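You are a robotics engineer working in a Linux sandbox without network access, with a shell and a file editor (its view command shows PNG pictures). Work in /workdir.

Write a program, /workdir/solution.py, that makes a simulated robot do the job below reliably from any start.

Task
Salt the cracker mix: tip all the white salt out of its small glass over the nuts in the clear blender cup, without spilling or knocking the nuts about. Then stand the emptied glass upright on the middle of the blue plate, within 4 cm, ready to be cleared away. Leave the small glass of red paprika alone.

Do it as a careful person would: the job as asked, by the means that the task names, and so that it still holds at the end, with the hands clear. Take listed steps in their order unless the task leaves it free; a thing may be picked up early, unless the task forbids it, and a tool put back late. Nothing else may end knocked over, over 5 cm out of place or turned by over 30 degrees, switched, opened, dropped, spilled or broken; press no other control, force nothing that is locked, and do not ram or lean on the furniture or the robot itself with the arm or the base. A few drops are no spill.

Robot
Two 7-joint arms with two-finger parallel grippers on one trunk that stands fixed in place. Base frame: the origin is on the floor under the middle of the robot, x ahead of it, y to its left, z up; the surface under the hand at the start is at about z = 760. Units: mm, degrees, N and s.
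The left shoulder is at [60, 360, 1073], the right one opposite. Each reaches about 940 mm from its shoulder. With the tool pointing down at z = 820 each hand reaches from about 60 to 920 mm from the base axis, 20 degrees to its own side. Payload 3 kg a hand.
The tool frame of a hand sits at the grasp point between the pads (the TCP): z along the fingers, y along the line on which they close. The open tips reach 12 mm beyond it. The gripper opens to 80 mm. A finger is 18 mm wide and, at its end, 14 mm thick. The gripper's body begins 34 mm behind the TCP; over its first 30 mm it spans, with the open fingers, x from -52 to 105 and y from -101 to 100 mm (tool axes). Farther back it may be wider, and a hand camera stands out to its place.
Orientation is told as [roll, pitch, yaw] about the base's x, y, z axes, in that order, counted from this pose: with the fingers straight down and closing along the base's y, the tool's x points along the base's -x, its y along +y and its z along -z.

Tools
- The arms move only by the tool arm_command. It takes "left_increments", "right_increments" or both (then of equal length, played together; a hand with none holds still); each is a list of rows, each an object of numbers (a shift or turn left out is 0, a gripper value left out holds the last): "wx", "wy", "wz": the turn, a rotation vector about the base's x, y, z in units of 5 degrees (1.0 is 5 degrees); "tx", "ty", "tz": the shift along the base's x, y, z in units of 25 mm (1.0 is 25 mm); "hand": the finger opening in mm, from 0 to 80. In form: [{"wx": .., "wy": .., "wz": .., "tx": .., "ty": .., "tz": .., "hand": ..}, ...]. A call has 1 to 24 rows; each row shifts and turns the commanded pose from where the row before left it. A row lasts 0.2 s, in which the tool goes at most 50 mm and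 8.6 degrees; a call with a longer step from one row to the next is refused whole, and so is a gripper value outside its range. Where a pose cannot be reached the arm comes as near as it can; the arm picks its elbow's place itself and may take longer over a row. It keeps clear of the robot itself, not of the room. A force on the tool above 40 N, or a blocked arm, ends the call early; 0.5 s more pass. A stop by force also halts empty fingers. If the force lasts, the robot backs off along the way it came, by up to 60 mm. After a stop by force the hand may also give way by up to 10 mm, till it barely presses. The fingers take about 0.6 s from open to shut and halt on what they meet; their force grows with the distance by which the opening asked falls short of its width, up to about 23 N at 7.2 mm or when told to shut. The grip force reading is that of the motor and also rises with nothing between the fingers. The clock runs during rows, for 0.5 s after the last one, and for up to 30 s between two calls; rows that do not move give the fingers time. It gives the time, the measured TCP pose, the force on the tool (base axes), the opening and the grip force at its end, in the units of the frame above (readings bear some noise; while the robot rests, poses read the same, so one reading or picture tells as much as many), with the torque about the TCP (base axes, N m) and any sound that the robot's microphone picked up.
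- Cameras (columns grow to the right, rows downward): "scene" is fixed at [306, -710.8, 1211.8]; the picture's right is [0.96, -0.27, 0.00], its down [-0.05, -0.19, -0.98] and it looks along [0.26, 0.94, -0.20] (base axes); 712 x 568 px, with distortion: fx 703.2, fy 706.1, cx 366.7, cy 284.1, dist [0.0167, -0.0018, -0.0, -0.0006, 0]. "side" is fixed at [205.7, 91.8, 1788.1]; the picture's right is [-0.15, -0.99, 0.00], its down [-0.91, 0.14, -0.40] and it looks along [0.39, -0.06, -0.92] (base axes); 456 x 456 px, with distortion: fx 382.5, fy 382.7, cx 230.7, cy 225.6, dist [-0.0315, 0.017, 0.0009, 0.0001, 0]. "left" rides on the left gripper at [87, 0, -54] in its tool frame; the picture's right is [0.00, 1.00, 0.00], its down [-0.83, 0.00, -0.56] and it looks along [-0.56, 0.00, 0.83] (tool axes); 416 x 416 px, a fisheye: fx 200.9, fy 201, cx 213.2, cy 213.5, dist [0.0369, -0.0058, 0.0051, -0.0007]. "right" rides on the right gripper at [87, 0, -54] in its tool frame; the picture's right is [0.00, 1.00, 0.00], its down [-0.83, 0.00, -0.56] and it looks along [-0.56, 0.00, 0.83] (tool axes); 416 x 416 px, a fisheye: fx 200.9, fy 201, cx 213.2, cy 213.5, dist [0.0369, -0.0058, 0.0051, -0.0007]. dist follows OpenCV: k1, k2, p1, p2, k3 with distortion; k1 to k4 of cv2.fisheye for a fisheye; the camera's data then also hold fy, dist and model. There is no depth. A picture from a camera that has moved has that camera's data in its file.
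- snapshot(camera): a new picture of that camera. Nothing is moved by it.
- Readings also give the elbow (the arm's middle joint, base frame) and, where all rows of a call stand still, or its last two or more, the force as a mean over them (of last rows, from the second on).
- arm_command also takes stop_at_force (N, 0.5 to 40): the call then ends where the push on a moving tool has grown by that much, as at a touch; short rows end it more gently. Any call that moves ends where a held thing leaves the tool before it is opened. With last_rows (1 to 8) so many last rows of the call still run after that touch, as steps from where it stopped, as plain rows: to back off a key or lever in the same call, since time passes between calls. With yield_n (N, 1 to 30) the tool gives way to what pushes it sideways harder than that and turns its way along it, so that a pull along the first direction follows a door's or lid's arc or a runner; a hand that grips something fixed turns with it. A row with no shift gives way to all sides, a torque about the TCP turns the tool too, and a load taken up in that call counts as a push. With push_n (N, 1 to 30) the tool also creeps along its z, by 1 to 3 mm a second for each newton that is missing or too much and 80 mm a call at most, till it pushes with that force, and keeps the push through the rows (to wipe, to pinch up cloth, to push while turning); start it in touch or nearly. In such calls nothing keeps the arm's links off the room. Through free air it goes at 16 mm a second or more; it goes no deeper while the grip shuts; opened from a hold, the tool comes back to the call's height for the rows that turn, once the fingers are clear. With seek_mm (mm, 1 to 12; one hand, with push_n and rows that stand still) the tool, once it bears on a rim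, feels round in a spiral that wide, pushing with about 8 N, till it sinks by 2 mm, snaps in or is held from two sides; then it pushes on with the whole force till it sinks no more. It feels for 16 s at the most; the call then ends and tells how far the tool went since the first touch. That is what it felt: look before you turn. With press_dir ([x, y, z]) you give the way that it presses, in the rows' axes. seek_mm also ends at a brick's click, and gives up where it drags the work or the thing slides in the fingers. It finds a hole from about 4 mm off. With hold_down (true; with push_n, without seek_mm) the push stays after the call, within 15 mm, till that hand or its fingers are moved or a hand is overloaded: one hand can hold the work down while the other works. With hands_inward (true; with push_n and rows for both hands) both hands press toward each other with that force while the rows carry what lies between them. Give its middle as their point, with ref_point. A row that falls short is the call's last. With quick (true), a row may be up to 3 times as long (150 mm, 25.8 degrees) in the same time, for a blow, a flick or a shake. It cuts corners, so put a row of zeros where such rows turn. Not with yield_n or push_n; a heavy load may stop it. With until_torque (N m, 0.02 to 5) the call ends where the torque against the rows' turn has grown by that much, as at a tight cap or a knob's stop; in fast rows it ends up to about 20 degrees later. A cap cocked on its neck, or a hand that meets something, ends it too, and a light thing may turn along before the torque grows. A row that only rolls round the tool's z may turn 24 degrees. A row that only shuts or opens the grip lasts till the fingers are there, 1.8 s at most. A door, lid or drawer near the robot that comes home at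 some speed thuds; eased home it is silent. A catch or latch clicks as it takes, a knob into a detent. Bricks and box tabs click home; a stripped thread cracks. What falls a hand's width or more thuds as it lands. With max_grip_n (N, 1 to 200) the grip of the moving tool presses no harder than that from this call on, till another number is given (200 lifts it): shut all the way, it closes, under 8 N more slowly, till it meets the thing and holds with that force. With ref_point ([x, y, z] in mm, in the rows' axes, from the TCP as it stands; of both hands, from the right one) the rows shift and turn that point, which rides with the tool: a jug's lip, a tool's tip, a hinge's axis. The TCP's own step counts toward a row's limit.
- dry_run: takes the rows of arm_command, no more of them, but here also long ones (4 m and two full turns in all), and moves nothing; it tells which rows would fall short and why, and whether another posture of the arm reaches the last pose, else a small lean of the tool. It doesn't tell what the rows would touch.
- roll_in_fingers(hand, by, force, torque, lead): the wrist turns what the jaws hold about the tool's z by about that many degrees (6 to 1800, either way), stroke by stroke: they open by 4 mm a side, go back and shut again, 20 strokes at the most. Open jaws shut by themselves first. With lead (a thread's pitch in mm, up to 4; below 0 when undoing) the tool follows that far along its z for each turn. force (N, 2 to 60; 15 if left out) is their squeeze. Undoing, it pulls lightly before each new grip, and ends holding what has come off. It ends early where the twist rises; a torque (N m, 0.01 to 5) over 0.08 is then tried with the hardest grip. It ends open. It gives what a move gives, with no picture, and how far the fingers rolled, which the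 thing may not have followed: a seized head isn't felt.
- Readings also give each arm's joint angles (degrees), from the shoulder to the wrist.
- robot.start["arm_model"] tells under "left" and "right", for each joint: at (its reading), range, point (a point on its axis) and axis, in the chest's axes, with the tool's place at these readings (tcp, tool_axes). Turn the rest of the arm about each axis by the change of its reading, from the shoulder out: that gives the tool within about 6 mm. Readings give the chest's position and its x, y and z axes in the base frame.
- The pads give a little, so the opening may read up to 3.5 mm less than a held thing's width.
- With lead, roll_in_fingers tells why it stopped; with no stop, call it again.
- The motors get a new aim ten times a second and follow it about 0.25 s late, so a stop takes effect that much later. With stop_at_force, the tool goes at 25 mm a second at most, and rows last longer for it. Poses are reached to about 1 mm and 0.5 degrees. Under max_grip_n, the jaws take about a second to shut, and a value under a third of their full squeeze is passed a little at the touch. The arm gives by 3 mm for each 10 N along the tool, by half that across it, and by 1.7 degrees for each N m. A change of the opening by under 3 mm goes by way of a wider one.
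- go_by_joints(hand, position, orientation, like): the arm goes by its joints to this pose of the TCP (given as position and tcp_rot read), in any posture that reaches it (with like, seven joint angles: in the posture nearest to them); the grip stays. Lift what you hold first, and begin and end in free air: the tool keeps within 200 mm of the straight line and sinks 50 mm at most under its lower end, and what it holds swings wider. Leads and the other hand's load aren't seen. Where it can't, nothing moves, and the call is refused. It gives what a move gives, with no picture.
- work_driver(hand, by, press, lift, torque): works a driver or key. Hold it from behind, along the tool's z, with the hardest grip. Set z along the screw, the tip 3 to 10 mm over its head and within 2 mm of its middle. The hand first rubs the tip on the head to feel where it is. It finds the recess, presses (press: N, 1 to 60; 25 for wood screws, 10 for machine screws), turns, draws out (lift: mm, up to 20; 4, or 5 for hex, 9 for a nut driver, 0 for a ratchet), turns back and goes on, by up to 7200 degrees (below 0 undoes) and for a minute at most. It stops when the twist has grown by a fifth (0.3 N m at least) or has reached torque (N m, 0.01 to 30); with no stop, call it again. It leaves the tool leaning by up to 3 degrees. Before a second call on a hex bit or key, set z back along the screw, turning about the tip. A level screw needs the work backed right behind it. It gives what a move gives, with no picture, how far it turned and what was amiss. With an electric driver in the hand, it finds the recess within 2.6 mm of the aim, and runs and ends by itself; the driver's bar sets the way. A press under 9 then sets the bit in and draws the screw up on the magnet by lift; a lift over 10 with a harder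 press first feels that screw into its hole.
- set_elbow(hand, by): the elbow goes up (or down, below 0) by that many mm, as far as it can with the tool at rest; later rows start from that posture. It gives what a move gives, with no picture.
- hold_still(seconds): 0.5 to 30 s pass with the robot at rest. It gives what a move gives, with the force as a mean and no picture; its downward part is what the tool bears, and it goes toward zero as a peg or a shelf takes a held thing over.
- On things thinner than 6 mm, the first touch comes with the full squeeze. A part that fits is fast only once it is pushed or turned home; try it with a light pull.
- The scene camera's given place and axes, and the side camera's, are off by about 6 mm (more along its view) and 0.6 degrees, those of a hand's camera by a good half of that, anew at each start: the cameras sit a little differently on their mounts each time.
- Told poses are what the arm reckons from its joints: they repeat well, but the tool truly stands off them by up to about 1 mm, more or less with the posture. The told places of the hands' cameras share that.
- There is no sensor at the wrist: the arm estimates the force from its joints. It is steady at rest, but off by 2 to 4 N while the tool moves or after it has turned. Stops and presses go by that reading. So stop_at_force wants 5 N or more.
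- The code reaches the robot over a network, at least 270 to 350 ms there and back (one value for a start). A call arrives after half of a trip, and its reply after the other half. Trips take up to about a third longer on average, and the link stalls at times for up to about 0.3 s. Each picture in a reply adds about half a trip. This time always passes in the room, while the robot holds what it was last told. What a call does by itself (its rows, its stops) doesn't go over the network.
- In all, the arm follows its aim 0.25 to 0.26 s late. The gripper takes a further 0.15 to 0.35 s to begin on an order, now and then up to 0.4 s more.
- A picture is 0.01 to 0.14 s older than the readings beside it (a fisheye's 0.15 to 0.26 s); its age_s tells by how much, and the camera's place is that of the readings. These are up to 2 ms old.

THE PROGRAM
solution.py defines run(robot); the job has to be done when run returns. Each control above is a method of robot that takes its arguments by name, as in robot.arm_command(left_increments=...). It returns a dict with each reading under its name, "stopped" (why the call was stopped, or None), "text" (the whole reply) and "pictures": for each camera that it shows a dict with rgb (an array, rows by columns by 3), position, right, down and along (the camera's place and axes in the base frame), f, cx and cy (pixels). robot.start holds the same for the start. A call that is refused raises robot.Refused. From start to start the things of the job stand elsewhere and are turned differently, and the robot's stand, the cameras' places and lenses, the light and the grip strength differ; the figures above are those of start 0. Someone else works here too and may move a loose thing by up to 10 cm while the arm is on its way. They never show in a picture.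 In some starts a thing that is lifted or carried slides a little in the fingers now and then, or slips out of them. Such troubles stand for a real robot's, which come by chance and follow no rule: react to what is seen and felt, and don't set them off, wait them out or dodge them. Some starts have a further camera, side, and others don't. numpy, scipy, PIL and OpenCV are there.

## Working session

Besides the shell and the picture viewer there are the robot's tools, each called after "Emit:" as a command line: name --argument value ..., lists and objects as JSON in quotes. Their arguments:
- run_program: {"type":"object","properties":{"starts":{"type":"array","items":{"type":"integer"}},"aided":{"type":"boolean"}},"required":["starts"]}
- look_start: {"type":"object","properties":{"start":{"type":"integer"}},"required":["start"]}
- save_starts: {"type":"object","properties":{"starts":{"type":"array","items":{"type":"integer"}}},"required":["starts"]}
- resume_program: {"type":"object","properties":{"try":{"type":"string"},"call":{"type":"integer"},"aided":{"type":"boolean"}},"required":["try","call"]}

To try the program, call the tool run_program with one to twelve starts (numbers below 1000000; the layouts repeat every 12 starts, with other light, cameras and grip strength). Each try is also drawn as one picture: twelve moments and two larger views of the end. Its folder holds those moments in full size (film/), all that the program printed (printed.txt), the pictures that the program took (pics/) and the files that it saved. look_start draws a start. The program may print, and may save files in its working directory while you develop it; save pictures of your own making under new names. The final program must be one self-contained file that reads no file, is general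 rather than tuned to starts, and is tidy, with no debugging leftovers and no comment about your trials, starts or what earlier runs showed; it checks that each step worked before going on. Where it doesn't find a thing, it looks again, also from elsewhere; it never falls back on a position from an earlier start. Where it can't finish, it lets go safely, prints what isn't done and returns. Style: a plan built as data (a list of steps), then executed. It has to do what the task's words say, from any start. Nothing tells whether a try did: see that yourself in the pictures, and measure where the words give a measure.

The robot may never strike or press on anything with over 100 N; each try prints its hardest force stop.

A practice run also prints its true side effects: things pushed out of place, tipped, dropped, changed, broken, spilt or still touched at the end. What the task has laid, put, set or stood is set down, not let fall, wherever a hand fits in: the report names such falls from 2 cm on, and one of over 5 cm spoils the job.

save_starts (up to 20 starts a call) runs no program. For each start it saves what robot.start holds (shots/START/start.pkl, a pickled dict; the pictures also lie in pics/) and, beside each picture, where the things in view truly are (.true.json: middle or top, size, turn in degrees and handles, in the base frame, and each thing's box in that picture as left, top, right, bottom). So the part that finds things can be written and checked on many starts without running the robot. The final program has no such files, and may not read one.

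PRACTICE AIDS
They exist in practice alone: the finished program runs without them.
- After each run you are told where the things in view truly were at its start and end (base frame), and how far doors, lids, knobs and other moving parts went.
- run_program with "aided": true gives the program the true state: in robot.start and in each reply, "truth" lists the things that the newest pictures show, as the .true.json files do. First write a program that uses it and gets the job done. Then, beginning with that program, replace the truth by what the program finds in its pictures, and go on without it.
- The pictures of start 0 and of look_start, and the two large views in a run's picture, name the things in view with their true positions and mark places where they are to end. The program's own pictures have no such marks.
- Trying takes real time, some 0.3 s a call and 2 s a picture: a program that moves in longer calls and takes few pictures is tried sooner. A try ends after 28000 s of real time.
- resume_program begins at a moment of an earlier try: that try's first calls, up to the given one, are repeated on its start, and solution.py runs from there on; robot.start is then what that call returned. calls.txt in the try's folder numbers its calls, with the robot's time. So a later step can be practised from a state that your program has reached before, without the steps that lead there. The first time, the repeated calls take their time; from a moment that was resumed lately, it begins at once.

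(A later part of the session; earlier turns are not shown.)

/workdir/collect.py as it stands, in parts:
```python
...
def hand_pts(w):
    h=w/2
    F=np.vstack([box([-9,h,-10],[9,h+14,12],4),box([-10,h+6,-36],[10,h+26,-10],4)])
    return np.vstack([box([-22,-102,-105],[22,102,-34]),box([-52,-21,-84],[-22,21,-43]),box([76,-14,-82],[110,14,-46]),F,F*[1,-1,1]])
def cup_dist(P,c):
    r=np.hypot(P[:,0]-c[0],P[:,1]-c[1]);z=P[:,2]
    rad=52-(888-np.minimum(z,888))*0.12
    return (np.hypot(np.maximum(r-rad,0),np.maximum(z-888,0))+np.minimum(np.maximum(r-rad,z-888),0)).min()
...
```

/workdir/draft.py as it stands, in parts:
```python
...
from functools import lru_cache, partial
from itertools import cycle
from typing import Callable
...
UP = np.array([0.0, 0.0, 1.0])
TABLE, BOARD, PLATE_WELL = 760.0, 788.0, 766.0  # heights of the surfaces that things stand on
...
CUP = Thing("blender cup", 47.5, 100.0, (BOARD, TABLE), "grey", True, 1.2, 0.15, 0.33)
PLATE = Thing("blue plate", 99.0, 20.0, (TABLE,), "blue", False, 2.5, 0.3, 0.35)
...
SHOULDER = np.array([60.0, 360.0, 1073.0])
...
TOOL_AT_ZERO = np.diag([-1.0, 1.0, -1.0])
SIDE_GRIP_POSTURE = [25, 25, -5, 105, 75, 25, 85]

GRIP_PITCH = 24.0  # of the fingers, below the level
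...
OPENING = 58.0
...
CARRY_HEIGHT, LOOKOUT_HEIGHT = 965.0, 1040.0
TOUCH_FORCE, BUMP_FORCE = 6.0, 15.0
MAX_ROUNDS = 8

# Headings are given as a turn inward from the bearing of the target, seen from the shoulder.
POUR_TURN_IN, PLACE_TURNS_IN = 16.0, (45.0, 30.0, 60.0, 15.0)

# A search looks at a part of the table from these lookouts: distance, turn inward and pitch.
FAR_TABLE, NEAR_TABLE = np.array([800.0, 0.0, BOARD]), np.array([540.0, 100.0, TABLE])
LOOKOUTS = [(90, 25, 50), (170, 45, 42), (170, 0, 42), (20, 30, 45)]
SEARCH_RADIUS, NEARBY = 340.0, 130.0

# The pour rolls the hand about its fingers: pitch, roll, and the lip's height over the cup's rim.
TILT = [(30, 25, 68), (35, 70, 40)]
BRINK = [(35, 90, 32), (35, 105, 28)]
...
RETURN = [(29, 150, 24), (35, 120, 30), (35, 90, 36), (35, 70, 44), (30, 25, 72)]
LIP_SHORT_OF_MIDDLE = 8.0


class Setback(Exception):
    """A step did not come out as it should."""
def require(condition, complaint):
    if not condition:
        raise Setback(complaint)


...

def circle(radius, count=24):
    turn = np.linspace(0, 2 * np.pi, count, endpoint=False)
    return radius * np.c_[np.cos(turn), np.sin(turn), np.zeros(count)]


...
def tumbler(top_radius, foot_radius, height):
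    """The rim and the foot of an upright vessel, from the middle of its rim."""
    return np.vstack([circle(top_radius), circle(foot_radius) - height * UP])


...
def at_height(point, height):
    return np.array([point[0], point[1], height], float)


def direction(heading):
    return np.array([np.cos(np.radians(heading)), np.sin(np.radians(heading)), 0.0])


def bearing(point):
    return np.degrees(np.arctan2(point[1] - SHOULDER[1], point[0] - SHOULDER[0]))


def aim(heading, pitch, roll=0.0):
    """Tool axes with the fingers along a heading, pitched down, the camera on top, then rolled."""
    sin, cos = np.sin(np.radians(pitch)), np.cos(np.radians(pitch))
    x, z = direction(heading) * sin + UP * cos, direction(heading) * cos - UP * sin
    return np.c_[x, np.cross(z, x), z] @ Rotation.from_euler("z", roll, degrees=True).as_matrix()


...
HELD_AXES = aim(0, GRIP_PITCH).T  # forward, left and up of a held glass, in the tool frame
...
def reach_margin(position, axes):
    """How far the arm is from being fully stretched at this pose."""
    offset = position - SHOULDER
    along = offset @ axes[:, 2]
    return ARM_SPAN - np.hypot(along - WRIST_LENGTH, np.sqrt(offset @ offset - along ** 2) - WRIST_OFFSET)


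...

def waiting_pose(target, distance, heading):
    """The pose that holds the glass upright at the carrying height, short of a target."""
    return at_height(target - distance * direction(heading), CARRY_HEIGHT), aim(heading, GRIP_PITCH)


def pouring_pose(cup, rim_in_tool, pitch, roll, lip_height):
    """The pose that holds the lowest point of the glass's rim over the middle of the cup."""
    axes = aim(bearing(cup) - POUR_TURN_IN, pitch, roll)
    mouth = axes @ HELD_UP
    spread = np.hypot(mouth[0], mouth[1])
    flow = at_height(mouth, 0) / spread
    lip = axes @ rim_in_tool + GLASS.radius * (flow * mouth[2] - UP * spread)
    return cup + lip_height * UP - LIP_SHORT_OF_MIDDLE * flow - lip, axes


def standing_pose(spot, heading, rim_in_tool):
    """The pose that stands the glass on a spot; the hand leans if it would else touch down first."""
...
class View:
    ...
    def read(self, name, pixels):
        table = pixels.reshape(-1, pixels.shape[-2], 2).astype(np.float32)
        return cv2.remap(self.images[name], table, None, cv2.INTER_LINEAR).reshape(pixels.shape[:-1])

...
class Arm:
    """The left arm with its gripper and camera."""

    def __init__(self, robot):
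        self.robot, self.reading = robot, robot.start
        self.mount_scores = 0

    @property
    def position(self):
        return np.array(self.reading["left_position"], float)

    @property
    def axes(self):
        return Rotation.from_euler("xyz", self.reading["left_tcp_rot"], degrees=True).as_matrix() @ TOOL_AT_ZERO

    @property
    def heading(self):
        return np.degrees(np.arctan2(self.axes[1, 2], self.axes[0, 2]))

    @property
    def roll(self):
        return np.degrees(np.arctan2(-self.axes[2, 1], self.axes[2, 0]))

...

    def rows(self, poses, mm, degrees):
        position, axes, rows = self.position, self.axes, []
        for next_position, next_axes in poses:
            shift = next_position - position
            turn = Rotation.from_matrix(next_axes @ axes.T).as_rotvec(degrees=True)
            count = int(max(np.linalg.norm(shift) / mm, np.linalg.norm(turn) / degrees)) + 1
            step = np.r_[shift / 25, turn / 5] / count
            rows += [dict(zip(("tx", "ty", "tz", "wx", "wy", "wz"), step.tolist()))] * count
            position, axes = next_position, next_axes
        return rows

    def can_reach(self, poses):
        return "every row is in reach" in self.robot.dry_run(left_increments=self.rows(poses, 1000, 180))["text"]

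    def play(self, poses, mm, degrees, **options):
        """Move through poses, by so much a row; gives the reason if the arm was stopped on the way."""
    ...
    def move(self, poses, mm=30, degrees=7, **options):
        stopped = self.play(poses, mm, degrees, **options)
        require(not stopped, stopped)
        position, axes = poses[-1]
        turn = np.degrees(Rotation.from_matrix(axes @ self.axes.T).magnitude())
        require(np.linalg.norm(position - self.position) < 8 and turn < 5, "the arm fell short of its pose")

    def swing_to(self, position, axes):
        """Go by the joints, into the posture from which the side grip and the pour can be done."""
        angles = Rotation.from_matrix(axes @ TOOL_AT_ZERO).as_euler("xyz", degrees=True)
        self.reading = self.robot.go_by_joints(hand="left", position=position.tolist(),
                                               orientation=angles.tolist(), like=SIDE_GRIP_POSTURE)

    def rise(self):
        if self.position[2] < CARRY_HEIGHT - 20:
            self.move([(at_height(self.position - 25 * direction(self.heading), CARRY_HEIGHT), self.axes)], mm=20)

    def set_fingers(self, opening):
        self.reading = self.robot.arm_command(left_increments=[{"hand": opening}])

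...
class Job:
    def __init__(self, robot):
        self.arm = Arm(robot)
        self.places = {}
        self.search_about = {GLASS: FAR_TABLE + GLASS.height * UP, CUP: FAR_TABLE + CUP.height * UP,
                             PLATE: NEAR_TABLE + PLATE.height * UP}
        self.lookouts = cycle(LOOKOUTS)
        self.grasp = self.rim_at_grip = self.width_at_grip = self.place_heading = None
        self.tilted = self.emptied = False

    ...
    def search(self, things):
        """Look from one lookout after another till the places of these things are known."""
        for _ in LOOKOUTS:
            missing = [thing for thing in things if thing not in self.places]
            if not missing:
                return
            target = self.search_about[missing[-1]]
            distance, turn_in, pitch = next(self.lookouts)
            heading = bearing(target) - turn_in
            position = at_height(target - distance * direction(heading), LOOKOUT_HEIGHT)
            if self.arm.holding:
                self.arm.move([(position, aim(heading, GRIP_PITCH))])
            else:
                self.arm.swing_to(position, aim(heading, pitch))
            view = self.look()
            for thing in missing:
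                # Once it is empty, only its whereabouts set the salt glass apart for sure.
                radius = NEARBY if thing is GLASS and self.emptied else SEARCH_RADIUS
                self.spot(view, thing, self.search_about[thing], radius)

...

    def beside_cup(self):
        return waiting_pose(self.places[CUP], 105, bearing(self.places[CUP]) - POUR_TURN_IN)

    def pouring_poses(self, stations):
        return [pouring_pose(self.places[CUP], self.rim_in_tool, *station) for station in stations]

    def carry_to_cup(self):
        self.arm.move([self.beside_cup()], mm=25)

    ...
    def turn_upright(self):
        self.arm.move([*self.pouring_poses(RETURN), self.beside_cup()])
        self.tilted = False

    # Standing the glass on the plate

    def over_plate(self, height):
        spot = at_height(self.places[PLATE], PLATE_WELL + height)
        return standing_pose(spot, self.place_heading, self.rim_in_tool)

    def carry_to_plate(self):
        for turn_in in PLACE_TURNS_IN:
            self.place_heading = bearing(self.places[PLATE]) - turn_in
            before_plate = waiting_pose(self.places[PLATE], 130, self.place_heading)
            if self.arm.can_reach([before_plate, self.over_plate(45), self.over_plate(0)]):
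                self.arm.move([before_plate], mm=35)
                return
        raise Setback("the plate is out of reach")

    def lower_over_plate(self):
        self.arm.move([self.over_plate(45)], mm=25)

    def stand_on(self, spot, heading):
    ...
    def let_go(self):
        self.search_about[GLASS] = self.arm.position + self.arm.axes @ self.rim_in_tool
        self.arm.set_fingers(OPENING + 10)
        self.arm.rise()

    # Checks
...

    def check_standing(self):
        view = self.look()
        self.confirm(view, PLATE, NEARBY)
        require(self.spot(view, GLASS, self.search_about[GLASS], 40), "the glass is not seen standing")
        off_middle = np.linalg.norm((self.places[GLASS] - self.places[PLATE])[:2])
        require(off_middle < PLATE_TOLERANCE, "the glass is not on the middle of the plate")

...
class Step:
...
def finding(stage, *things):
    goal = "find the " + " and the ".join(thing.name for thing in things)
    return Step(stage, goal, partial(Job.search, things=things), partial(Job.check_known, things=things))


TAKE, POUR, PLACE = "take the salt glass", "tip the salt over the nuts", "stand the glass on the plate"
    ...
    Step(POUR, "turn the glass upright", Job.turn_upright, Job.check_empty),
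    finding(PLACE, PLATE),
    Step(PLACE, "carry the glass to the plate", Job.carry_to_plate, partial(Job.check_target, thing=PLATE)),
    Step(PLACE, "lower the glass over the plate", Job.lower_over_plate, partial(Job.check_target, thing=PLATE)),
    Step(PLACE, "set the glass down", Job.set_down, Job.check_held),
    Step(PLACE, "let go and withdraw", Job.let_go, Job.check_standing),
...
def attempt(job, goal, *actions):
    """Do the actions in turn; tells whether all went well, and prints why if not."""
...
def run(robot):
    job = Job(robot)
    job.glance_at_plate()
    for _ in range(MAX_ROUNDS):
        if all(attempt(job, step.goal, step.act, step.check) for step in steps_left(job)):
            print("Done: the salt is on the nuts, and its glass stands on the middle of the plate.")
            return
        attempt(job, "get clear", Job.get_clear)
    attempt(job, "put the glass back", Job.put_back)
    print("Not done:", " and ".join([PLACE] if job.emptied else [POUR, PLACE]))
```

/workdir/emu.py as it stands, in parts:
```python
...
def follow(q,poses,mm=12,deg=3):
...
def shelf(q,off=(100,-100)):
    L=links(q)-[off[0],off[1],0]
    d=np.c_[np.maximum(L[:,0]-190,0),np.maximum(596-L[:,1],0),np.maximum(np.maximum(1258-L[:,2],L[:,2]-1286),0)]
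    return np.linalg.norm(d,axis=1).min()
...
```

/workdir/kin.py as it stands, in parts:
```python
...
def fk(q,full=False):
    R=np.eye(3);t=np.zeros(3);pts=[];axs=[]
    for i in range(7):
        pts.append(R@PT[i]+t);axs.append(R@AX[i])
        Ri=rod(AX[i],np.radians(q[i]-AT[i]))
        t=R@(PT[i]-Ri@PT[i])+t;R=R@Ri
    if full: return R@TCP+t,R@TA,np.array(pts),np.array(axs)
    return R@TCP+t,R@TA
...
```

```bash
cd /workdir && cat > scan3.py <<'E'
from emu import *
import draft as D, itertools
rim0=np.array([14*np.cos(np.radians(24))+1*np.sin(np.radians(24)),0,-14*np.sin(np.radians(24))+np.cos(np.radians(24))])
q0=np.array([34, 42, -5, 83, 122, 20, 52.])
def pour(cup,ti,shift,slide,dp=0):
    rim=rim0+slide*D.HELD_UP
    D.POUR_TURN_IN=ti
    c=cup-shift*D.direction(D.bearing(cup))
    w=D.waiting_pose(cup,105,D.bearing(cup)-ti)
    q,_=follow(q0,[w],mm=30,deg=8)
    P=[D.pouring_pose(c,rim,p+dp*(p>=33),r,h) for p,r,h in D.TILT+D.BRINK+D.TIP+D.RETURN]
    q1,T=follow(q,P+[w],mm=15,deg=5)
    Q=T[:,:7]
    dq=np.abs(np.diff(Q,axis=0)).max()
    return 'rm %4.0f q4min %3.0f q6min %3.0f q3 %4.0f..%3.0f q5max %3.0f dq %3.0f err %.1f back %3.0f'%(min(D.reach_margin(*p) for p in P),Q[:,3].min(),Q[:,5].min(),Q[:,2].min(),Q[:,2].max(),Q[:,4].max(),dq,T[:,7].max(),np.abs(q1-q).max())
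if __name__=='__main__':
  for cup in ((851,-101),(801,-151),(801,-101),(751,-50)):
    print(cup)
    for ti in (24,16,8,0,-8):
        for shift in ((0,8,16) if cup[0]>850 else (0,)):
            print('  ',ti,shift,pour(np.array([*cup,888.]),ti,shift,0),'|',pour(np.array([*cup,888.]),ti,shift,12))
E
python3 scan3.py
```

```text
(851, -101)
   24 0 rm   -6 q4min  13 q6min  -8 q3  -20.. 63 q5max 106 dq  28 err 31.0 back  88 | rm  -16 q4min   6 q6min  13 q3  -35.. 52 q5max 107 dq  86 err 1081.7 back 232
   24 8 rm    2 q4min  26 q6min  23 q3  -22.. -4 q5max 109 dq  11 err 0.1 back   1 | rm   -8 q4min   7 q6min  -7 q3  -20.. 64 q5max 106 dq  28 err 26.7 back  81
   24 16 rm   10 q4min  40 q6min  22 q3  -19.. -1 q5max 109 dq  11 err 0.1 back   1 | rm    0 q4min   6 q6min  27 q3  -22.. 14 q5max 107 dq  18 err 219.9 back  77
   16 0 rm    0 q4min   6 q6min  18 q3  -26.. 16 q5max 117 dq  16 err 253.4 back  81 | rm   -9 q4min   6 q6min   5 q3  -26.. 43 q5max 118 dq  82 err 877.4 back 239
   16 8 rm    8 q4min  38 q6min  13 q3  -23.. -2 q5max 122 dq  13 err 0.1 back   3 | rm   -1 q4min  20 q6min -20 q3  -26.. 70 q5max 118 dq  18 err 1.6 back  81
   16 16 rm   16 q4min  45 q6min  12 q3  -21..  1 q5max 122 dq  13 err 0.1 back   3 | rm    7 q4min  37 q6min  14 q3  -23.. -3 q5max 122 dq  13 err 0.1 back   2
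   8 0 rm    4 q4min  33 q6min   4 q3  -23..  2 q5max 141 dq  13 err 0.1 back   7 | rm   -4 q4min  13 q6min -28 q3  -26.. 57 q5max 134 dq  27 err 8.3 back 114
   8 8 rm   12 q4min  41 q6min   0 q3  -21.. 10 q5max 141 dq  15 err 0.1 back   6 | rm    4 q4min  32 q6min   5 q3  -23.. -0 q5max 140 dq  13 err 0.1 back   6
   8 16 rm   20 q4min  45 q6min  -3 q3  -19.. 17 q5max 141 dq  17 err 0.1 back   7 | rm   12 q4min  41 q6min   2 q3  -21..  5 q5max 140 dq  14 err 0.1 back   5
   0 0 rm    7 q4min  40 q6min -15 q3  -20.. 28 q5max 161 dq  40 err 0.1 back   2 | rm   -0 q4min   6 q6min -12 q3  -30.. 23 q5max 155 dq  42 err 893.3 back 126
   0 8 rm   15 q4min  48 q6min -12 q3  -18.. 19 q5max 161 dq  37 err 0.2 back   2 | rm    8 q4min  41 q6min -12 q3  -17.. 17 q5max 162 dq  38 err 0.2 back   3
   0 16 rm   23 q4min  53 q6min -14 q3  -17.. 25 q5max 161 dq  44 err 0.1 back   2 | rm   16 q4min  48 q6min -12 q3  -16.. 21 q5max 162 dq  40 err 0.1 back   4
   -8 0 rm    9 q4min  39 q6min -26 q3  -46.. 34 q5max 158 dq  56 err 43.7 back  20 | rm    2 q4min  32 q6min -24 q3  -45.. 29 q5max 159 dq  57 err 41.5 back  16
   -8 8 rm   17 q4min  35 q6min -27 q3  -43.. 39 q5max 158 dq  54 err 48.0 back  13 | rm   10 q4min  35 q6min -33 q3  -34.. 40 q5max 159 dq  60 err 49.3 back 122
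   -8 16 rm   25 q4min  42 q6min -33 q3  -34.. 42 q5max 158 dq  50 err 56.1 back 122 | rm   18 q4min  35 q6min -33 q3  -35.. 41 q5max 159 dq  42 err 52.2 back 122
(801, -151)
   24 0 rm    9 q4min  39 q6min  21 q3  -18..  0 q5max 111 dq  11 err 0.1 back   2 | rm   -0 q4min  23 q6min   1 q3  -21.. 56 q5max 109 dq  20 err 1.4 back  59
   16 0 rm   16 q4min  44 q6min  11 q3  -19..  3 q5max 125 dq  13 err 0.1 back   3 | rm    7 q4min  36 q6min  13 q3  -21.. -1 q5max 125 dq  13 err 0.1 back   3
   8 0 rm   20 q4min  46 q6min  -4 q3  -18.. 21 q5max 144 dq  16 err 0.1 back   6 | rm   11 q4min  41 q6min   1 q3  -19..  8 q5max 144 dq  14 err 0.1 back   5
   0 0 rm   22 q4min  40 q6min -22 q3  -18.. 44 q5max 164 dq  43 err 42.7 back   1 | rm   15 q4min  48 q6min -11 q3  -18.. 18 q5max 164 dq  39 err 0.2 back   0
   -8 0 rm   24 q4min  45 q6min -33 q3  -38.. 42 q5max 159 dq  50 err 67.6 back 125 | rm   18 q4min  31 q6min -33 q3  -39.. 42 q5max 160 dq  59 err 45.0 back 125
(801, -101)
   24 0 rm   36 q4min  57 q6min  22 q3  -16.. -1 q5max 115 dq  11 err 0.1 back   2 | rm   27 q4min  52 q6min  23 q3  -17.. -2 q5max 115 dq  11 err 0.1 back   1
   16 0 rm   43 q4min  59 q6min  12 q3  -17.. -0 q5max 129 dq  13 err 0.1 back   4 | rm   34 q4min  55 q6min  13 q3  -18.. -1 q5max 129 dq  13 err 0.1 back   3
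   8 0 rm   47 q4min  48 q6min  -7 q3  -13.. 29 q5max 149 dq  30 err 0.1 back   6 | rm   38 q4min  50 q6min  -3 q3  -15.. 18 q5max 149 dq  22 err 0.1 back   5
   0 0 rm   49 q4min  56 q6min -20 q3  -22.. 18 q5max 164 dq  37 err 1.4 back   1 | rm   42 q4min  56 q6min -18 q3  -21.. 17 q5max 164 dq  31 err 1.7 back   0
   -8 0 rm   51 q4min  23 q6min -33 q3  -52.. 66 q5max 162 dq  49 err 77.8 back  19 | rm   45 q4min  23 q6min -33 q3  -51.. 73 q5max 163 dq  68 err 70.7 back  17
(751, -50)
   24 0 rm  105 q4min  81 q6min  24 q3  -14.. -4 q5max 122 dq   9 err 0.1 back   1 | rm   96 q4min  78 q6min  25 q3  -15.. -4 q5max 122 dq  10 err 0.1 back   1
   16 0 rm  111 q4min  81 q6min  18 q3  -23.. -4 q5max 137 dq  10 err 0.1 back   2 | rm  103 q4min  79 q6min  18 q3  -22.. -5 q5max 137 dq  10 err 0.1 back   2
   8 0 rm  115 q4min  80 q6min   9 q3  -36.. -5 q5max 155 dq   9 err 0.1 back   3 | rm  107 q4min  78 q6min  10 q3  -34.. -6 q5max 155 dq  10 err 0.1 back   3
   0 0 rm  118 q4min  78 q6min   2 q3  -51..-12 q5max 164 dq   8 err 1.3 back   8 | rm  111 q4min  76 q6min   3 q3  -49..-13 q5max 164 dq   9 err 1.3 back   8
   -8 0 rm  120 q4min  79 q6min   2 q3  -67..-32 q5max 164 dq   8 err 1.6 back  21 | rm  113 q4min  78 q6min   4 q3  -66..-34 q5max 164 dq   8 err 1.4 back  21
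```

```bash
cd /workdir && cat > scan4.py <<'E'
from emu import *
import draft as D, itertools
rim0=np.array([14*np.cos(np.radians(24))+1*np.sin(np.radians(24)),0,-14*np.sin(np.radians(24))+np.cos(np.radians(24))])
K=D.TILT+D.BRINK+D.TIP+D.RETURN
print(K)
for cup in ((851,-101),(801,-151)):
 for slide in (0,12):
  for ti in (20,16,12):
    D.POUR_TURN_IN=ti
    P=[D.pouring_pose(np.array([*cup,888.]),rim0+slide*D.HELD_UP,*k) for k in K]
    print(cup,slide,ti,np.array([D.reach_margin(*p) for p in P]))
print('tilt',np.array([np.degrees(np.arccos((p[1]@D.HELD_UP)[2])) for p in P]))
E
python3 scan4.py
```

```text
[(30, 25, 68), (35, 70, 40), (35, 90, 32), (35, 105, 28), (35, 120, 25), (33, 135, 22), (29, 150, 20), (24, 158, 20), (29, 150, 24), (35, 120, 30), (35, 90, 36), (35, 70, 44), (30, 25, 72)]
(851, -101) 0 20 [12. -1. -3. -2. -1.  2.  7. 11.  8. -1. -2. -0. 13.]
(851, -101) 0 16 [16.  3.  0.  0.  1.  4.  8. 12.  9.  1.  1.  3. 16.]
(851, -101) 0 12 [19.  6.  3.  2.  3.  5.  9. 11.  9.  3.  4.  6. 19.]
(851, -101) 12 20 [ 10.  -7. -11. -12. -11.  -8.  -2.   3.  -2. -11. -10.  -7.  10.]
(851, -101) 12 16 [14. -3. -7. -8. -9. -6. -1.  3. -0. -8. -7. -3. 14.]
(851, -101) 12 12 [17.  1. -4. -6. -6. -4. -0.  3.  0. -6. -3.  1. 17.]
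(801, -151) 0 20 [27. 15. 13. 13. 14. 17. 23. 27. 23. 14. 13. 15. 28.]
(801, -151) 0 16 [31. 18. 16. 16. 16. 19. 24. 27. 24. 17. 16. 18. 31.]
(801, -151) 0 12 [34. 21. 18. 18. 18. 20. 24. 26. 25. 19. 19. 22. 34.]
(801, -151) 12 20 [25.  8.  4.  4.  4.  7. 13. 18. 14.  4.  5.  9. 26.]
(801, -151) 12 16 [29. 12.  8.  7.  7.  9. 14. 19. 15.  7.  9. 13. 29.]
(801, -151) 12 12 [32. 16. 11. 10.  9. 11. 15. 18. 16. 10. 12. 16. 33.]
tilt [ 23.  61.  77.  88.  98. 109. 120. 127. 120.  98.  77.  61.  23.]
```

```bash
cd /workdir && cp draft.py draft_v1.py && python3 - <<'E'
s=open('draft.py').read()
def rep(a,b):
    global s
    assert s.count(a)==1,(s.count(a),a)
    s=s.replace(a,b)
rep('''SIDE_GRIP_POSTURE = [25, 25, -5, 105, 75, 25, 85]
''','''REACH_RESERVE = 9.0  # a fully stretched arm loses hold of its elbow's place
SIDE_GRIP_POSTURE = [25, 25, -5, 105, 75, 25, 85]  # elbow up, off the wall and its shelf
''')
rep('''MAX_ROUNDS = 8
''','''MAX_ROUNDS, MAX_BLOCKS = 8, 2
''')
rep('''POUR_TURN_IN, PLACE_TURNS_IN = 16.0, (45.0, 30.0, 60.0, 15.0)
''','''POUR_TURN_IN, PLACE_TURNS_IN = 16.0, (38.0, 28.0, 50.0)
''')
rep('''# A search looks at a part of the table from these lookouts: distance, turn inward and pitch.
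FAR_TABLE, NEAR_TABLE = np.array([800.0, 0.0, BOARD]), np.array([540.0, 100.0, TABLE])
LOOKOUTS = [(90, 25, 50), (170, 45, 42), (170, 0, 42), (20, 30, 45)]
SEARCH_RADIUS, NEARBY = 340.0, 130.0
''','''# A search looks at a part of the table from these lookouts: distance, turn inward and pitch.
# Near the shoulder they are steep, so that the forearm need not fold back toward the wall.
FAR_TABLE, NEAR_TABLE = np.array([800.0, 0.0, BOARD]), np.array([540.0, 100.0, TABLE])
FAR_LOOKOUTS = [(90, 25, 50), (170, 45, 42), (170, 10, 42), (40, 30, 45)]
NEAR_LOOKOUTS = [(0, 25, 68), (-80, 30, 80), (20, 5, 62), (-60, 50, 72)]
NEAR_SHOULDER, SEARCH_RADIUS, NEARBY = 660.0, 340.0, 130.0
''')
rep('''LIP_SHORT_OF_MIDDLE = 8.0
''','''LIP_SHORT_OF_MIDDLE, LIP_LEEWAY = 8.0, 25.0
''')
rep('''def waiting_pose(target, distance, heading):
    """The pose that holds the glass upright at the carrying height, short of a target."""
    return at_height(target - distance * direction(heading), CARRY_HEIGHT), aim(heading, GRIP_PITCH)


def pouring_pose(cup, rim_in_tool, pitch, roll, lip_height):
    """The pose that holds the lowest point of the glass's rim over the middle of the cup."""
''','''def lookout_pose(target, number):
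    near = np.linalg.norm((target - SHOULDER)[:2]) < NEAR_SHOULDER
    lookouts = NEAR_LOOKOUTS if near else FAR_LOOKOUTS
    distance, turn_in, pitch = lookouts[number % len(lookouts)]
    heading = bearing(target) - turn_in
    return at_height(target - distance * direction(heading), LOOKOUT_HEIGHT), heading, pitch


def waiting_pose(cup):
    """The pose that holds the glass upright at the carrying height, short of the cup."""
    heading = bearing(cup) - POUR_TURN_IN
    return at_height(cup - 105 * direction(heading), CARRY_HEIGHT), aim(heading, GRIP_PITCH)


def pouring_pose(cup, rim_in_tool, pitch, roll, lip_height):
    """The pose that holds the glass's lip over the middle of the cup, or as near it as is in easy reach."""
''')
rep('''    return cup + lip_height * UP - LIP_SHORT_OF_MIDDLE * flow - lip, axes
''','''    position = cup + lip_height * UP - LIP_SHORT_OF_MIDDLE * flow - lip
    shortfall = max(REACH_RESERVE - reach_margin(position, axes), 0)
    require(shortfall < LIP_LEEWAY, "the cup is out of reach")
    return position - shortfall * direction(bearing(cup)), axes
''')
rep('''        self.mount_scores = 0

''','''        self.mount_scores = self.blocks = 0

''')
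rep('''        stopped = self.play(poses, mm, degrees, **options)
        require(not stopped, stopped)
''','''        origin = self.position
        stopped = self.play(poses, mm, degrees, **options)
        if stopped and "blocked" in stopped:
            self.blocks += 1
            back = origin - self.position
            self.play([(self.position + back * 60 / max(np.linalg.norm(back), 60), self.axes)], 10, 2)
        require(not stopped, stopped)
''')
rep('''    def rise(self):
        if self.position[2] < CARRY_HEIGHT - 20:
            self.move([(at_height(self.position - 25 * direction(self.heading), CARRY_HEIGHT), self.axes)], mm=20)
''','''    def rise(self, height):
        if self.position[2] < height - 20:
            self.move([(at_height(self.position - 10 * direction(self.heading), height), self.axes)], mm=20)

    def regain_posture(self):
        if self.askew:
            self.rise(LOOKOUT_HEIGHT)
            self.swing_to(self.position, self.axes)
''')
rep('''    def rows(self, poses, mm, degrees):
''','''    @property
    def askew(self):
        """Whether the elbow has swung out sideways or the wrist has flipped over."""
        joints = self.reading["left_joint angles"]
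        return abs(joints[2]) > 50 or joints[5] < 0

    def rows(self, poses, mm, degrees):
''')
rep('''        self.lookouts = cycle(LOOKOUTS)
''','''        self.lookout_numbers = count()
''')
rep('from itertools import cycle','from itertools import count')
rep('''def circle(radius, count=24):
    turn = np.linspace(0, 2 * np.pi, count, endpoint=False)
    return radius * np.c_[np.cos(turn), np.sin(turn), np.zeros(count)]''','''def circle(radius, points=24):
    turn = np.linspace(0, 2 * np.pi, points, endpoint=False)
    return radius * np.c_[np.cos(turn), np.sin(turn), np.zeros(points)]''')
rep('''            count = int(max(np.linalg.norm(shift) / mm, np.linalg.norm(turn) / degrees)) + 1
            step = np.r_[shift / 25, turn / 5] / count
            rows += [dict(zip(("tx", "ty", "tz", "wx", "wy", "wz"), step.tolist()))] * count
''','''            parts = int(max(np.linalg.norm(shift) / mm, np.linalg.norm(turn) / degrees)) + 1
            step = np.r_[shift / 25, turn / 5] / parts
            rows += [dict(zip(("tx", "ty", "tz", "wx", "wy", "wz"), step.tolist()))] * parts
''')
rep('''        for _ in LOOKOUTS:
''','''        for _ in FAR_LOOKOUTS:
''')
rep('''            target = self.search_about[missing[-1]]
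            distance, turn_in, pitch = next(self.lookouts)
            heading = bearing(target) - turn_in
            position = at_height(target - distance * direction(heading), LOOKOUT_HEIGHT)
            if self.arm.holding:
                self.arm.move([(position, aim(heading, GRIP_PITCH))])
''','''            position, heading, pitch = lookout_pose(self.search_about[missing[-1]], next(self.lookout_numbers))
            if self.arm.holding:
                self.arm.move([(position, aim(heading, pitch if self.emptied else GRIP_PITCH))])
''')
rep('''    def beside_cup(self):
        return waiting_pose(self.places[CUP], 105, bearing(self.places[CUP]) - POUR_TURN_IN)

''','')
rep('''        self.arm.move([self.beside_cup()], mm=25)''','''        self.arm.move([waiting_pose(self.places[CUP])], mm=25)''')
rep('''self.pouring_poses(RETURN), self.beside_cup()])''','''self.pouring_poses(RETURN), waiting_pose(self.places[CUP])])''')
rep('''    def carry_to_plate(self):
        for turn_in in PLACE_TURNS_IN:
            self.place_heading = bearing(self.places[PLATE]) - turn_in
            before_plate = waiting_pose(self.places[PLATE], 130, self.place_heading)
            if self.arm.can_reach([before_plate, self.over_plate(45), self.over_plate(0)]):
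                self.arm.move([before_plate], mm=35)
                return
        raise Setback("the plate is out of reach")

    def lower_over_plate(self):
        self.arm.move([self.over_plate(45)], mm=25)
''','''    def raise_elbow(self):
        self.arm.regain_posture()

    def carry_to_plate(self):
        for turn_in in PLACE_TURNS_IN:
            self.place_heading = bearing(self.places[PLATE]) - turn_in
            position, axes = self.over_plate(50)
            path = [(at_height((self.arm.position + position) / 2, CARRY_HEIGHT), axes), (position, axes)]
            if self.arm.can_reach([*path, self.over_plate(0)]):
                self.arm.move(path, mm=25)
                return
        raise Setback("the plate is out of reach")
''')
rep('''        self.arm.set_fingers(OPENING + 10)
        self.arm.rise()
''','''        self.arm.set_fingers(OPENING + 10)
        self.arm.rise(min(self.arm.position[2] + 100, CARRY_HEIGHT))
''')
rep('''    def check_standing(self):
''','''    def check_posture(self):
        require(not self.arm.askew, "the arm is askew")

    def check_standing(self):
''')
rep('''            self.tilted = False
        self.arm.rise()
''','''            self.tilted = False
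        self.arm.rise(CARRY_HEIGHT)
''')
rep('''    finding(PLACE, PLATE),
    Step(PLACE, "carry the glass to the plate", Job.carry_to_plate, partial(Job.check_target, thing=PLATE)),
    Step(PLACE, "lower the glass over the plate", Job.lower_over_plate, partial(Job.check_target, thing=PLATE)),
''','''    Step(PLACE, "have the elbow up", Job.raise_elbow, Job.check_posture),
    finding(PLACE, PLATE),
    Step(PLACE, "carry the glass over the plate", Job.carry_to_plate, partial(Job.check_target, thing=PLATE)),
''')
rep('''        attempt(job, "get clear", Job.get_clear)
''','''        attempt(job, "get clear", Job.get_clear)
        if job.arm.blocks >= MAX_BLOCKS:
            break
''')
open('draft.py','w').write(s)
E
cat > scan5.py <<'E'
from emu import *
import draft as D, itertools
rim0=np.array([14*np.cos(np.radians(24))+1*np.sin(np.radians(24)),0,-14*np.sin(np.radians(24))+np.cos(np.radians(24))])
def rep(T,off):
    Q=T[:,:7]
    return 'shelf %3.0f err %4.1f margin %3.0f q4min %3.0f q6min %3.0f q3 %4.0f..%3.0f dq %2.0f'%(min(shelf(x,off) for x in Q[::2]),T[:,7].max(),np.minimum(Q-RG[:,0],RG[:,1]-Q).min(),Q[:,3].min(),Q[:,5].min(),Q[:,2].min(),Q[:,2].max(),np.abs(np.diff(Q,axis=0)).max())
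q0=np.array([34, 42, -5, 83, 122, 20, 52.])
print('pour')
for cup in ((856,-104),(851,-101),(801,-151),(751,-50),(700,0)):
  for slide in (-5,0,13):
    c=np.array([*cup,888.]);rim=rim0+slide*D.HELD_UP
    w=D.waiting_pose(c);q,_=follow(q0,[w],mm=30,deg=8)
    P=[D.pouring_pose(c,rim,*k) for k in D.TILT+D.BRINK+D.TIP+D.RETURN]
    q1,T=follow(q,P+[w],mm=15,deg=5)
    H=kin.hand_pts(39);cl=min(kin.cup_dist(fk(x[:7])[0]+H@fk(x[:7])[1].T,c).min() for x in T)
    G=rim+D.tumbler(21,15.5,56)@D.HELD_AXES.T;cg=min(kin.cup_dist(fk(x[:7])[0]+G@fk(x[:7])[1].T,c).min() for x in T)
    print(cup,slide,rep(T,(100,-100)),'hand-cup %.0f glass-cup %.0f'%(cl,cg),q1)
print('plate')
cases=[((x+o[0],y+o[1]),o) for x,y in ((395,380),(470,380),(395,200),(395,0),(480,-90)) for o in ((0,0),(50,-100),(100,-100))]
for pl,off in cases:
    P=np.array([*pl,780.]);h=D.bearing(P)-D.PLACE_TURNS_IN[0]
    o=D.standing_pose(D.at_height(P,816),h,rim0);s=D.standing_pose(D.at_height(P,766),h,rim0)
    half=(D.at_height((fk(q0)[0]+o[0])/2,965),o[1]);up=(s[0]+[0,0,100]-10*D.direction(h),s[1]);up2=(D.at_height(up[0]-10*D.direction(h),965),s[1])
    q,T=follow(q0,[half,o,s,up],mm=25,deg=6);q2,T2=follow(q,[up2])
    print(pl,off,rep(T,off),'| rise',rep(T2,off))
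E
python3 scan5.py
```

```text
pour
(856, -104) -5 shelf 209 err  0.1 margin  23 q4min  35 q6min  14 q3  -23.. -2 dq 11 hand-cup 12 glass-cup 15 [ 31.  43.  -2.  81. 121.  19.  52.]
(856, -104) 0 shelf 209 err  0.1 margin  23 q4min  35 q6min  14 q3  -23.. -2 dq 11 hand-cup 13 glass-cup 15 [ 31.  43.  -2.  81. 121.  19.  52.]
(856, -104) 13 shelf 208 err  0.1 margin  23 q4min  35 q6min  15 q3  -23.. -3 dq 10 hand-cup 9 glass-cup 16 [ 31.  43.  -3.  81. 121.  19.  53.]
(851, -101) -5 shelf 207 err  0.1 margin  24 q4min  38 q6min  13 q3  -23.. -2 dq 13 hand-cup 12 glass-cup 15 [ 31.  42.  -2.  83. 122.  19.  51.]
(851, -101) 0 shelf 207 err  0.1 margin  23 q4min  37 q6min  14 q3  -23.. -2 dq 12 hand-cup 13 glass-cup 15 [ 31.  42.  -2.  83. 122.  19.  51.]
(851, -101) 13 shelf 207 err  0.1 margin  23 q4min  35 q6min  15 q3  -23.. -3 dq 10 hand-cup 9 glass-cup 16 [ 31.  42.  -3.  83. 122.  19.  51.]
(801, -151) -5 shelf 205 err  0.1 margin  30 q4min  47 q6min  10 q3  -19..  5 dq 14 hand-cup 12 glass-cup 15 [ 34.  40.  -0.  87. 125.  19.  47.]
(801, -151) 0 shelf 206 err  0.1 margin  28 q4min  44 q6min  11 q3  -19..  3 dq 13 hand-cup 12 glass-cup 15 [ 34.  40.  -0.  87. 125.  19.  47.]
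(801, -151) 13 shelf 206 err  0.1 margin  24 q4min  38 q6min  13 q3  -21.. -1 dq 13 hand-cup 9 glass-cup 16 [ 34.  39.  -1.  87. 125.  20.  47.]
(751, -50) -5 shelf 181 err  0.2 margin  27 q4min  82 q6min  17 q3  -24.. -4 dq  9 hand-cup 12 glass-cup 15 [ 32.  24.  -4. 110. 137.  27.  34.]
(751, -50) 0 shelf 181 err  0.1 margin  27 q4min  81 q6min  18 q3  -23.. -4 dq 10 hand-cup 12 glass-cup 15 [ 32.  24.  -4. 110. 137.  27.  34.]
(751, -50) 13 shelf 181 err  0.1 margin  27 q4min  79 q6min  18 q3  -22.. -5 dq 10 hand-cup 9 glass-cup 16 [ 32.  24.  -5. 110. 137.  27.  34.]
(700, 0) -5 shelf 166 err  0.1 margin  22 q4min  99 q6min  19 q3  -33.. -7 dq  8 hand-cup 12 glass-cup 15 [ 32.  15.  -7. 125. 141.  31.  29.]
(700, 0) 0 shelf 166 err  0.1 margin  23 q4min  98 q6min  19 q3  -33.. -7 dq  8 hand-cup 12 glass-cup 15 [ 32.  15.  -7. 125. 141.  31.  29.]
(700, 0) 13 shelf 165 err  0.1 margin  23 q4min  96 q6min  20 q3  -32.. -7 dq  8 hand-cup 9 glass-cup 16 [ 32.  15.  -7. 125. 141.  31.  29.]
plate
(395, 380) (0, 0) shelf 162 err 13.2 margin   0 q4min  89 q6min  21 q3  -38.. -5 dq  8 | rise shelf 158 err 70.0 margin   0 q4min 174 q6min  35 q3  -36..-31 dq  6
(445, 280) (50, -100) shelf 113 err  0.0 margin   8 q4min  89 q6min  22 q3  -22.. -5 dq  6 | rise shelf 100 err  0.0 margin   5 q4min 167 q6min  45 q3  -22..-20 dq  3
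(495, 280) (100, -100) shelf 122 err  0.0 margin  16 q4min  89 q6min  22 q3  -20.. -5 dq  6 | rise shelf 110 err  0.0 margin  13 q4min 159 q6min  46 q3  -20..-20 dq  3
(470, 380) (0, 0) shelf 176 err  0.0 margin  11 q4min  89 q6min  21 q3  -32.. -5 dq  5 | rise shelf 167 err  0.0 margin   8 q4min 164 q6min  42 q3  -32..-30 dq  3
(520, 280) (50, -100) shelf 127 err  0.0 margin  20 q4min  89 q6min  22 q3  -20.. -5 dq  5 | rise shelf 115 err  0.0 margin  17 q4min 155 q6min  47 q3  -20..-20 dq  2
(570, 280) (100, -100) shelf 136 err  0.0 margin  28 q4min  89 q6min  22 q3  -18.. -5 dq  5 | rise shelf 124 err  0.1 margin  25 q4min 147 q6min  48 q3  -19..-19 dq  2
(395, 200) (0, 0) shelf 223 err  0.0 margin   4 q4min  90 q6min  23 q3  -14.. -5 dq  7 | rise shelf 200 err  0.0 margin   1 q4min 171 q6min  47 q3  -14..-13 dq  3
(445, 100) (50, -100) shelf 139 err  0.0 margin  19 q4min  90 q6min  24 q3   -5.. -4 dq  6 | rise shelf 122 err  0.0 margin  16 q4min 155 q6min  49 q3   -5.. -5 dq  2
(495, 100) (100, -100) shelf 146 err  0.0 margin  26 q4min  90 q6min  24 q3   -6.. -4 dq  6 | rise shelf 131 err  0.2 margin  24 q4min 148 q6min  48 q3   -6.. -6 dq  2
(395, 0) (0, 0) shelf 245 err  0.0 margin  24 q4min  90 q6min  25 q3   -4..  2 dq  6 | rise shelf 226 err  0.2 margin  21 q4min 151 q6min  49 q3    2..  2 dq  2
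(445, -100) (50, -100) shelf 171 err  0.0 margin  42 q4min  89 q6min  25 q3   -4..  5 dq  5 | rise shelf 154 err  0.1 margin  40 q4min 132 q6min  45 q3    5..  5 dq  2
(495, -100) (100, -100) shelf 177 err  0.0 margin  43 q4min  88 q6min  25 q3   -4..  4 dq  5 | rise shelf 162 err  0.1 margin  46 q4min 125 q6min  44 q3    4..  4 dq  2
(480, -90) (0, 0) shelf 269 err  0.0 margin  43 q4min  88 q6min  25 q3   -4..  4 dq  5 | rise shelf 257 err  0.1 margin  43 q4min 129 q6min  45 q3    4..  4 dq  2
(530, -190) (50, -100) shelf 194 err  0.0 margin  47 q4min  87 q6min  25 q3   -4..  5 dq  5 | rise shelf 185 err  0.1 margin  56 q4min 107 q6min  40 q3    5..  5 dq  1
(580, -190) (100, -100) shelf 197 err  0.0 margin  47 q4min  86 q6min  24 q3   -4..  4 dq  5 | rise shelf 192 err  0.1 margin  58 q4min  99 q6min  40 q3    3..  4 dq  1
```

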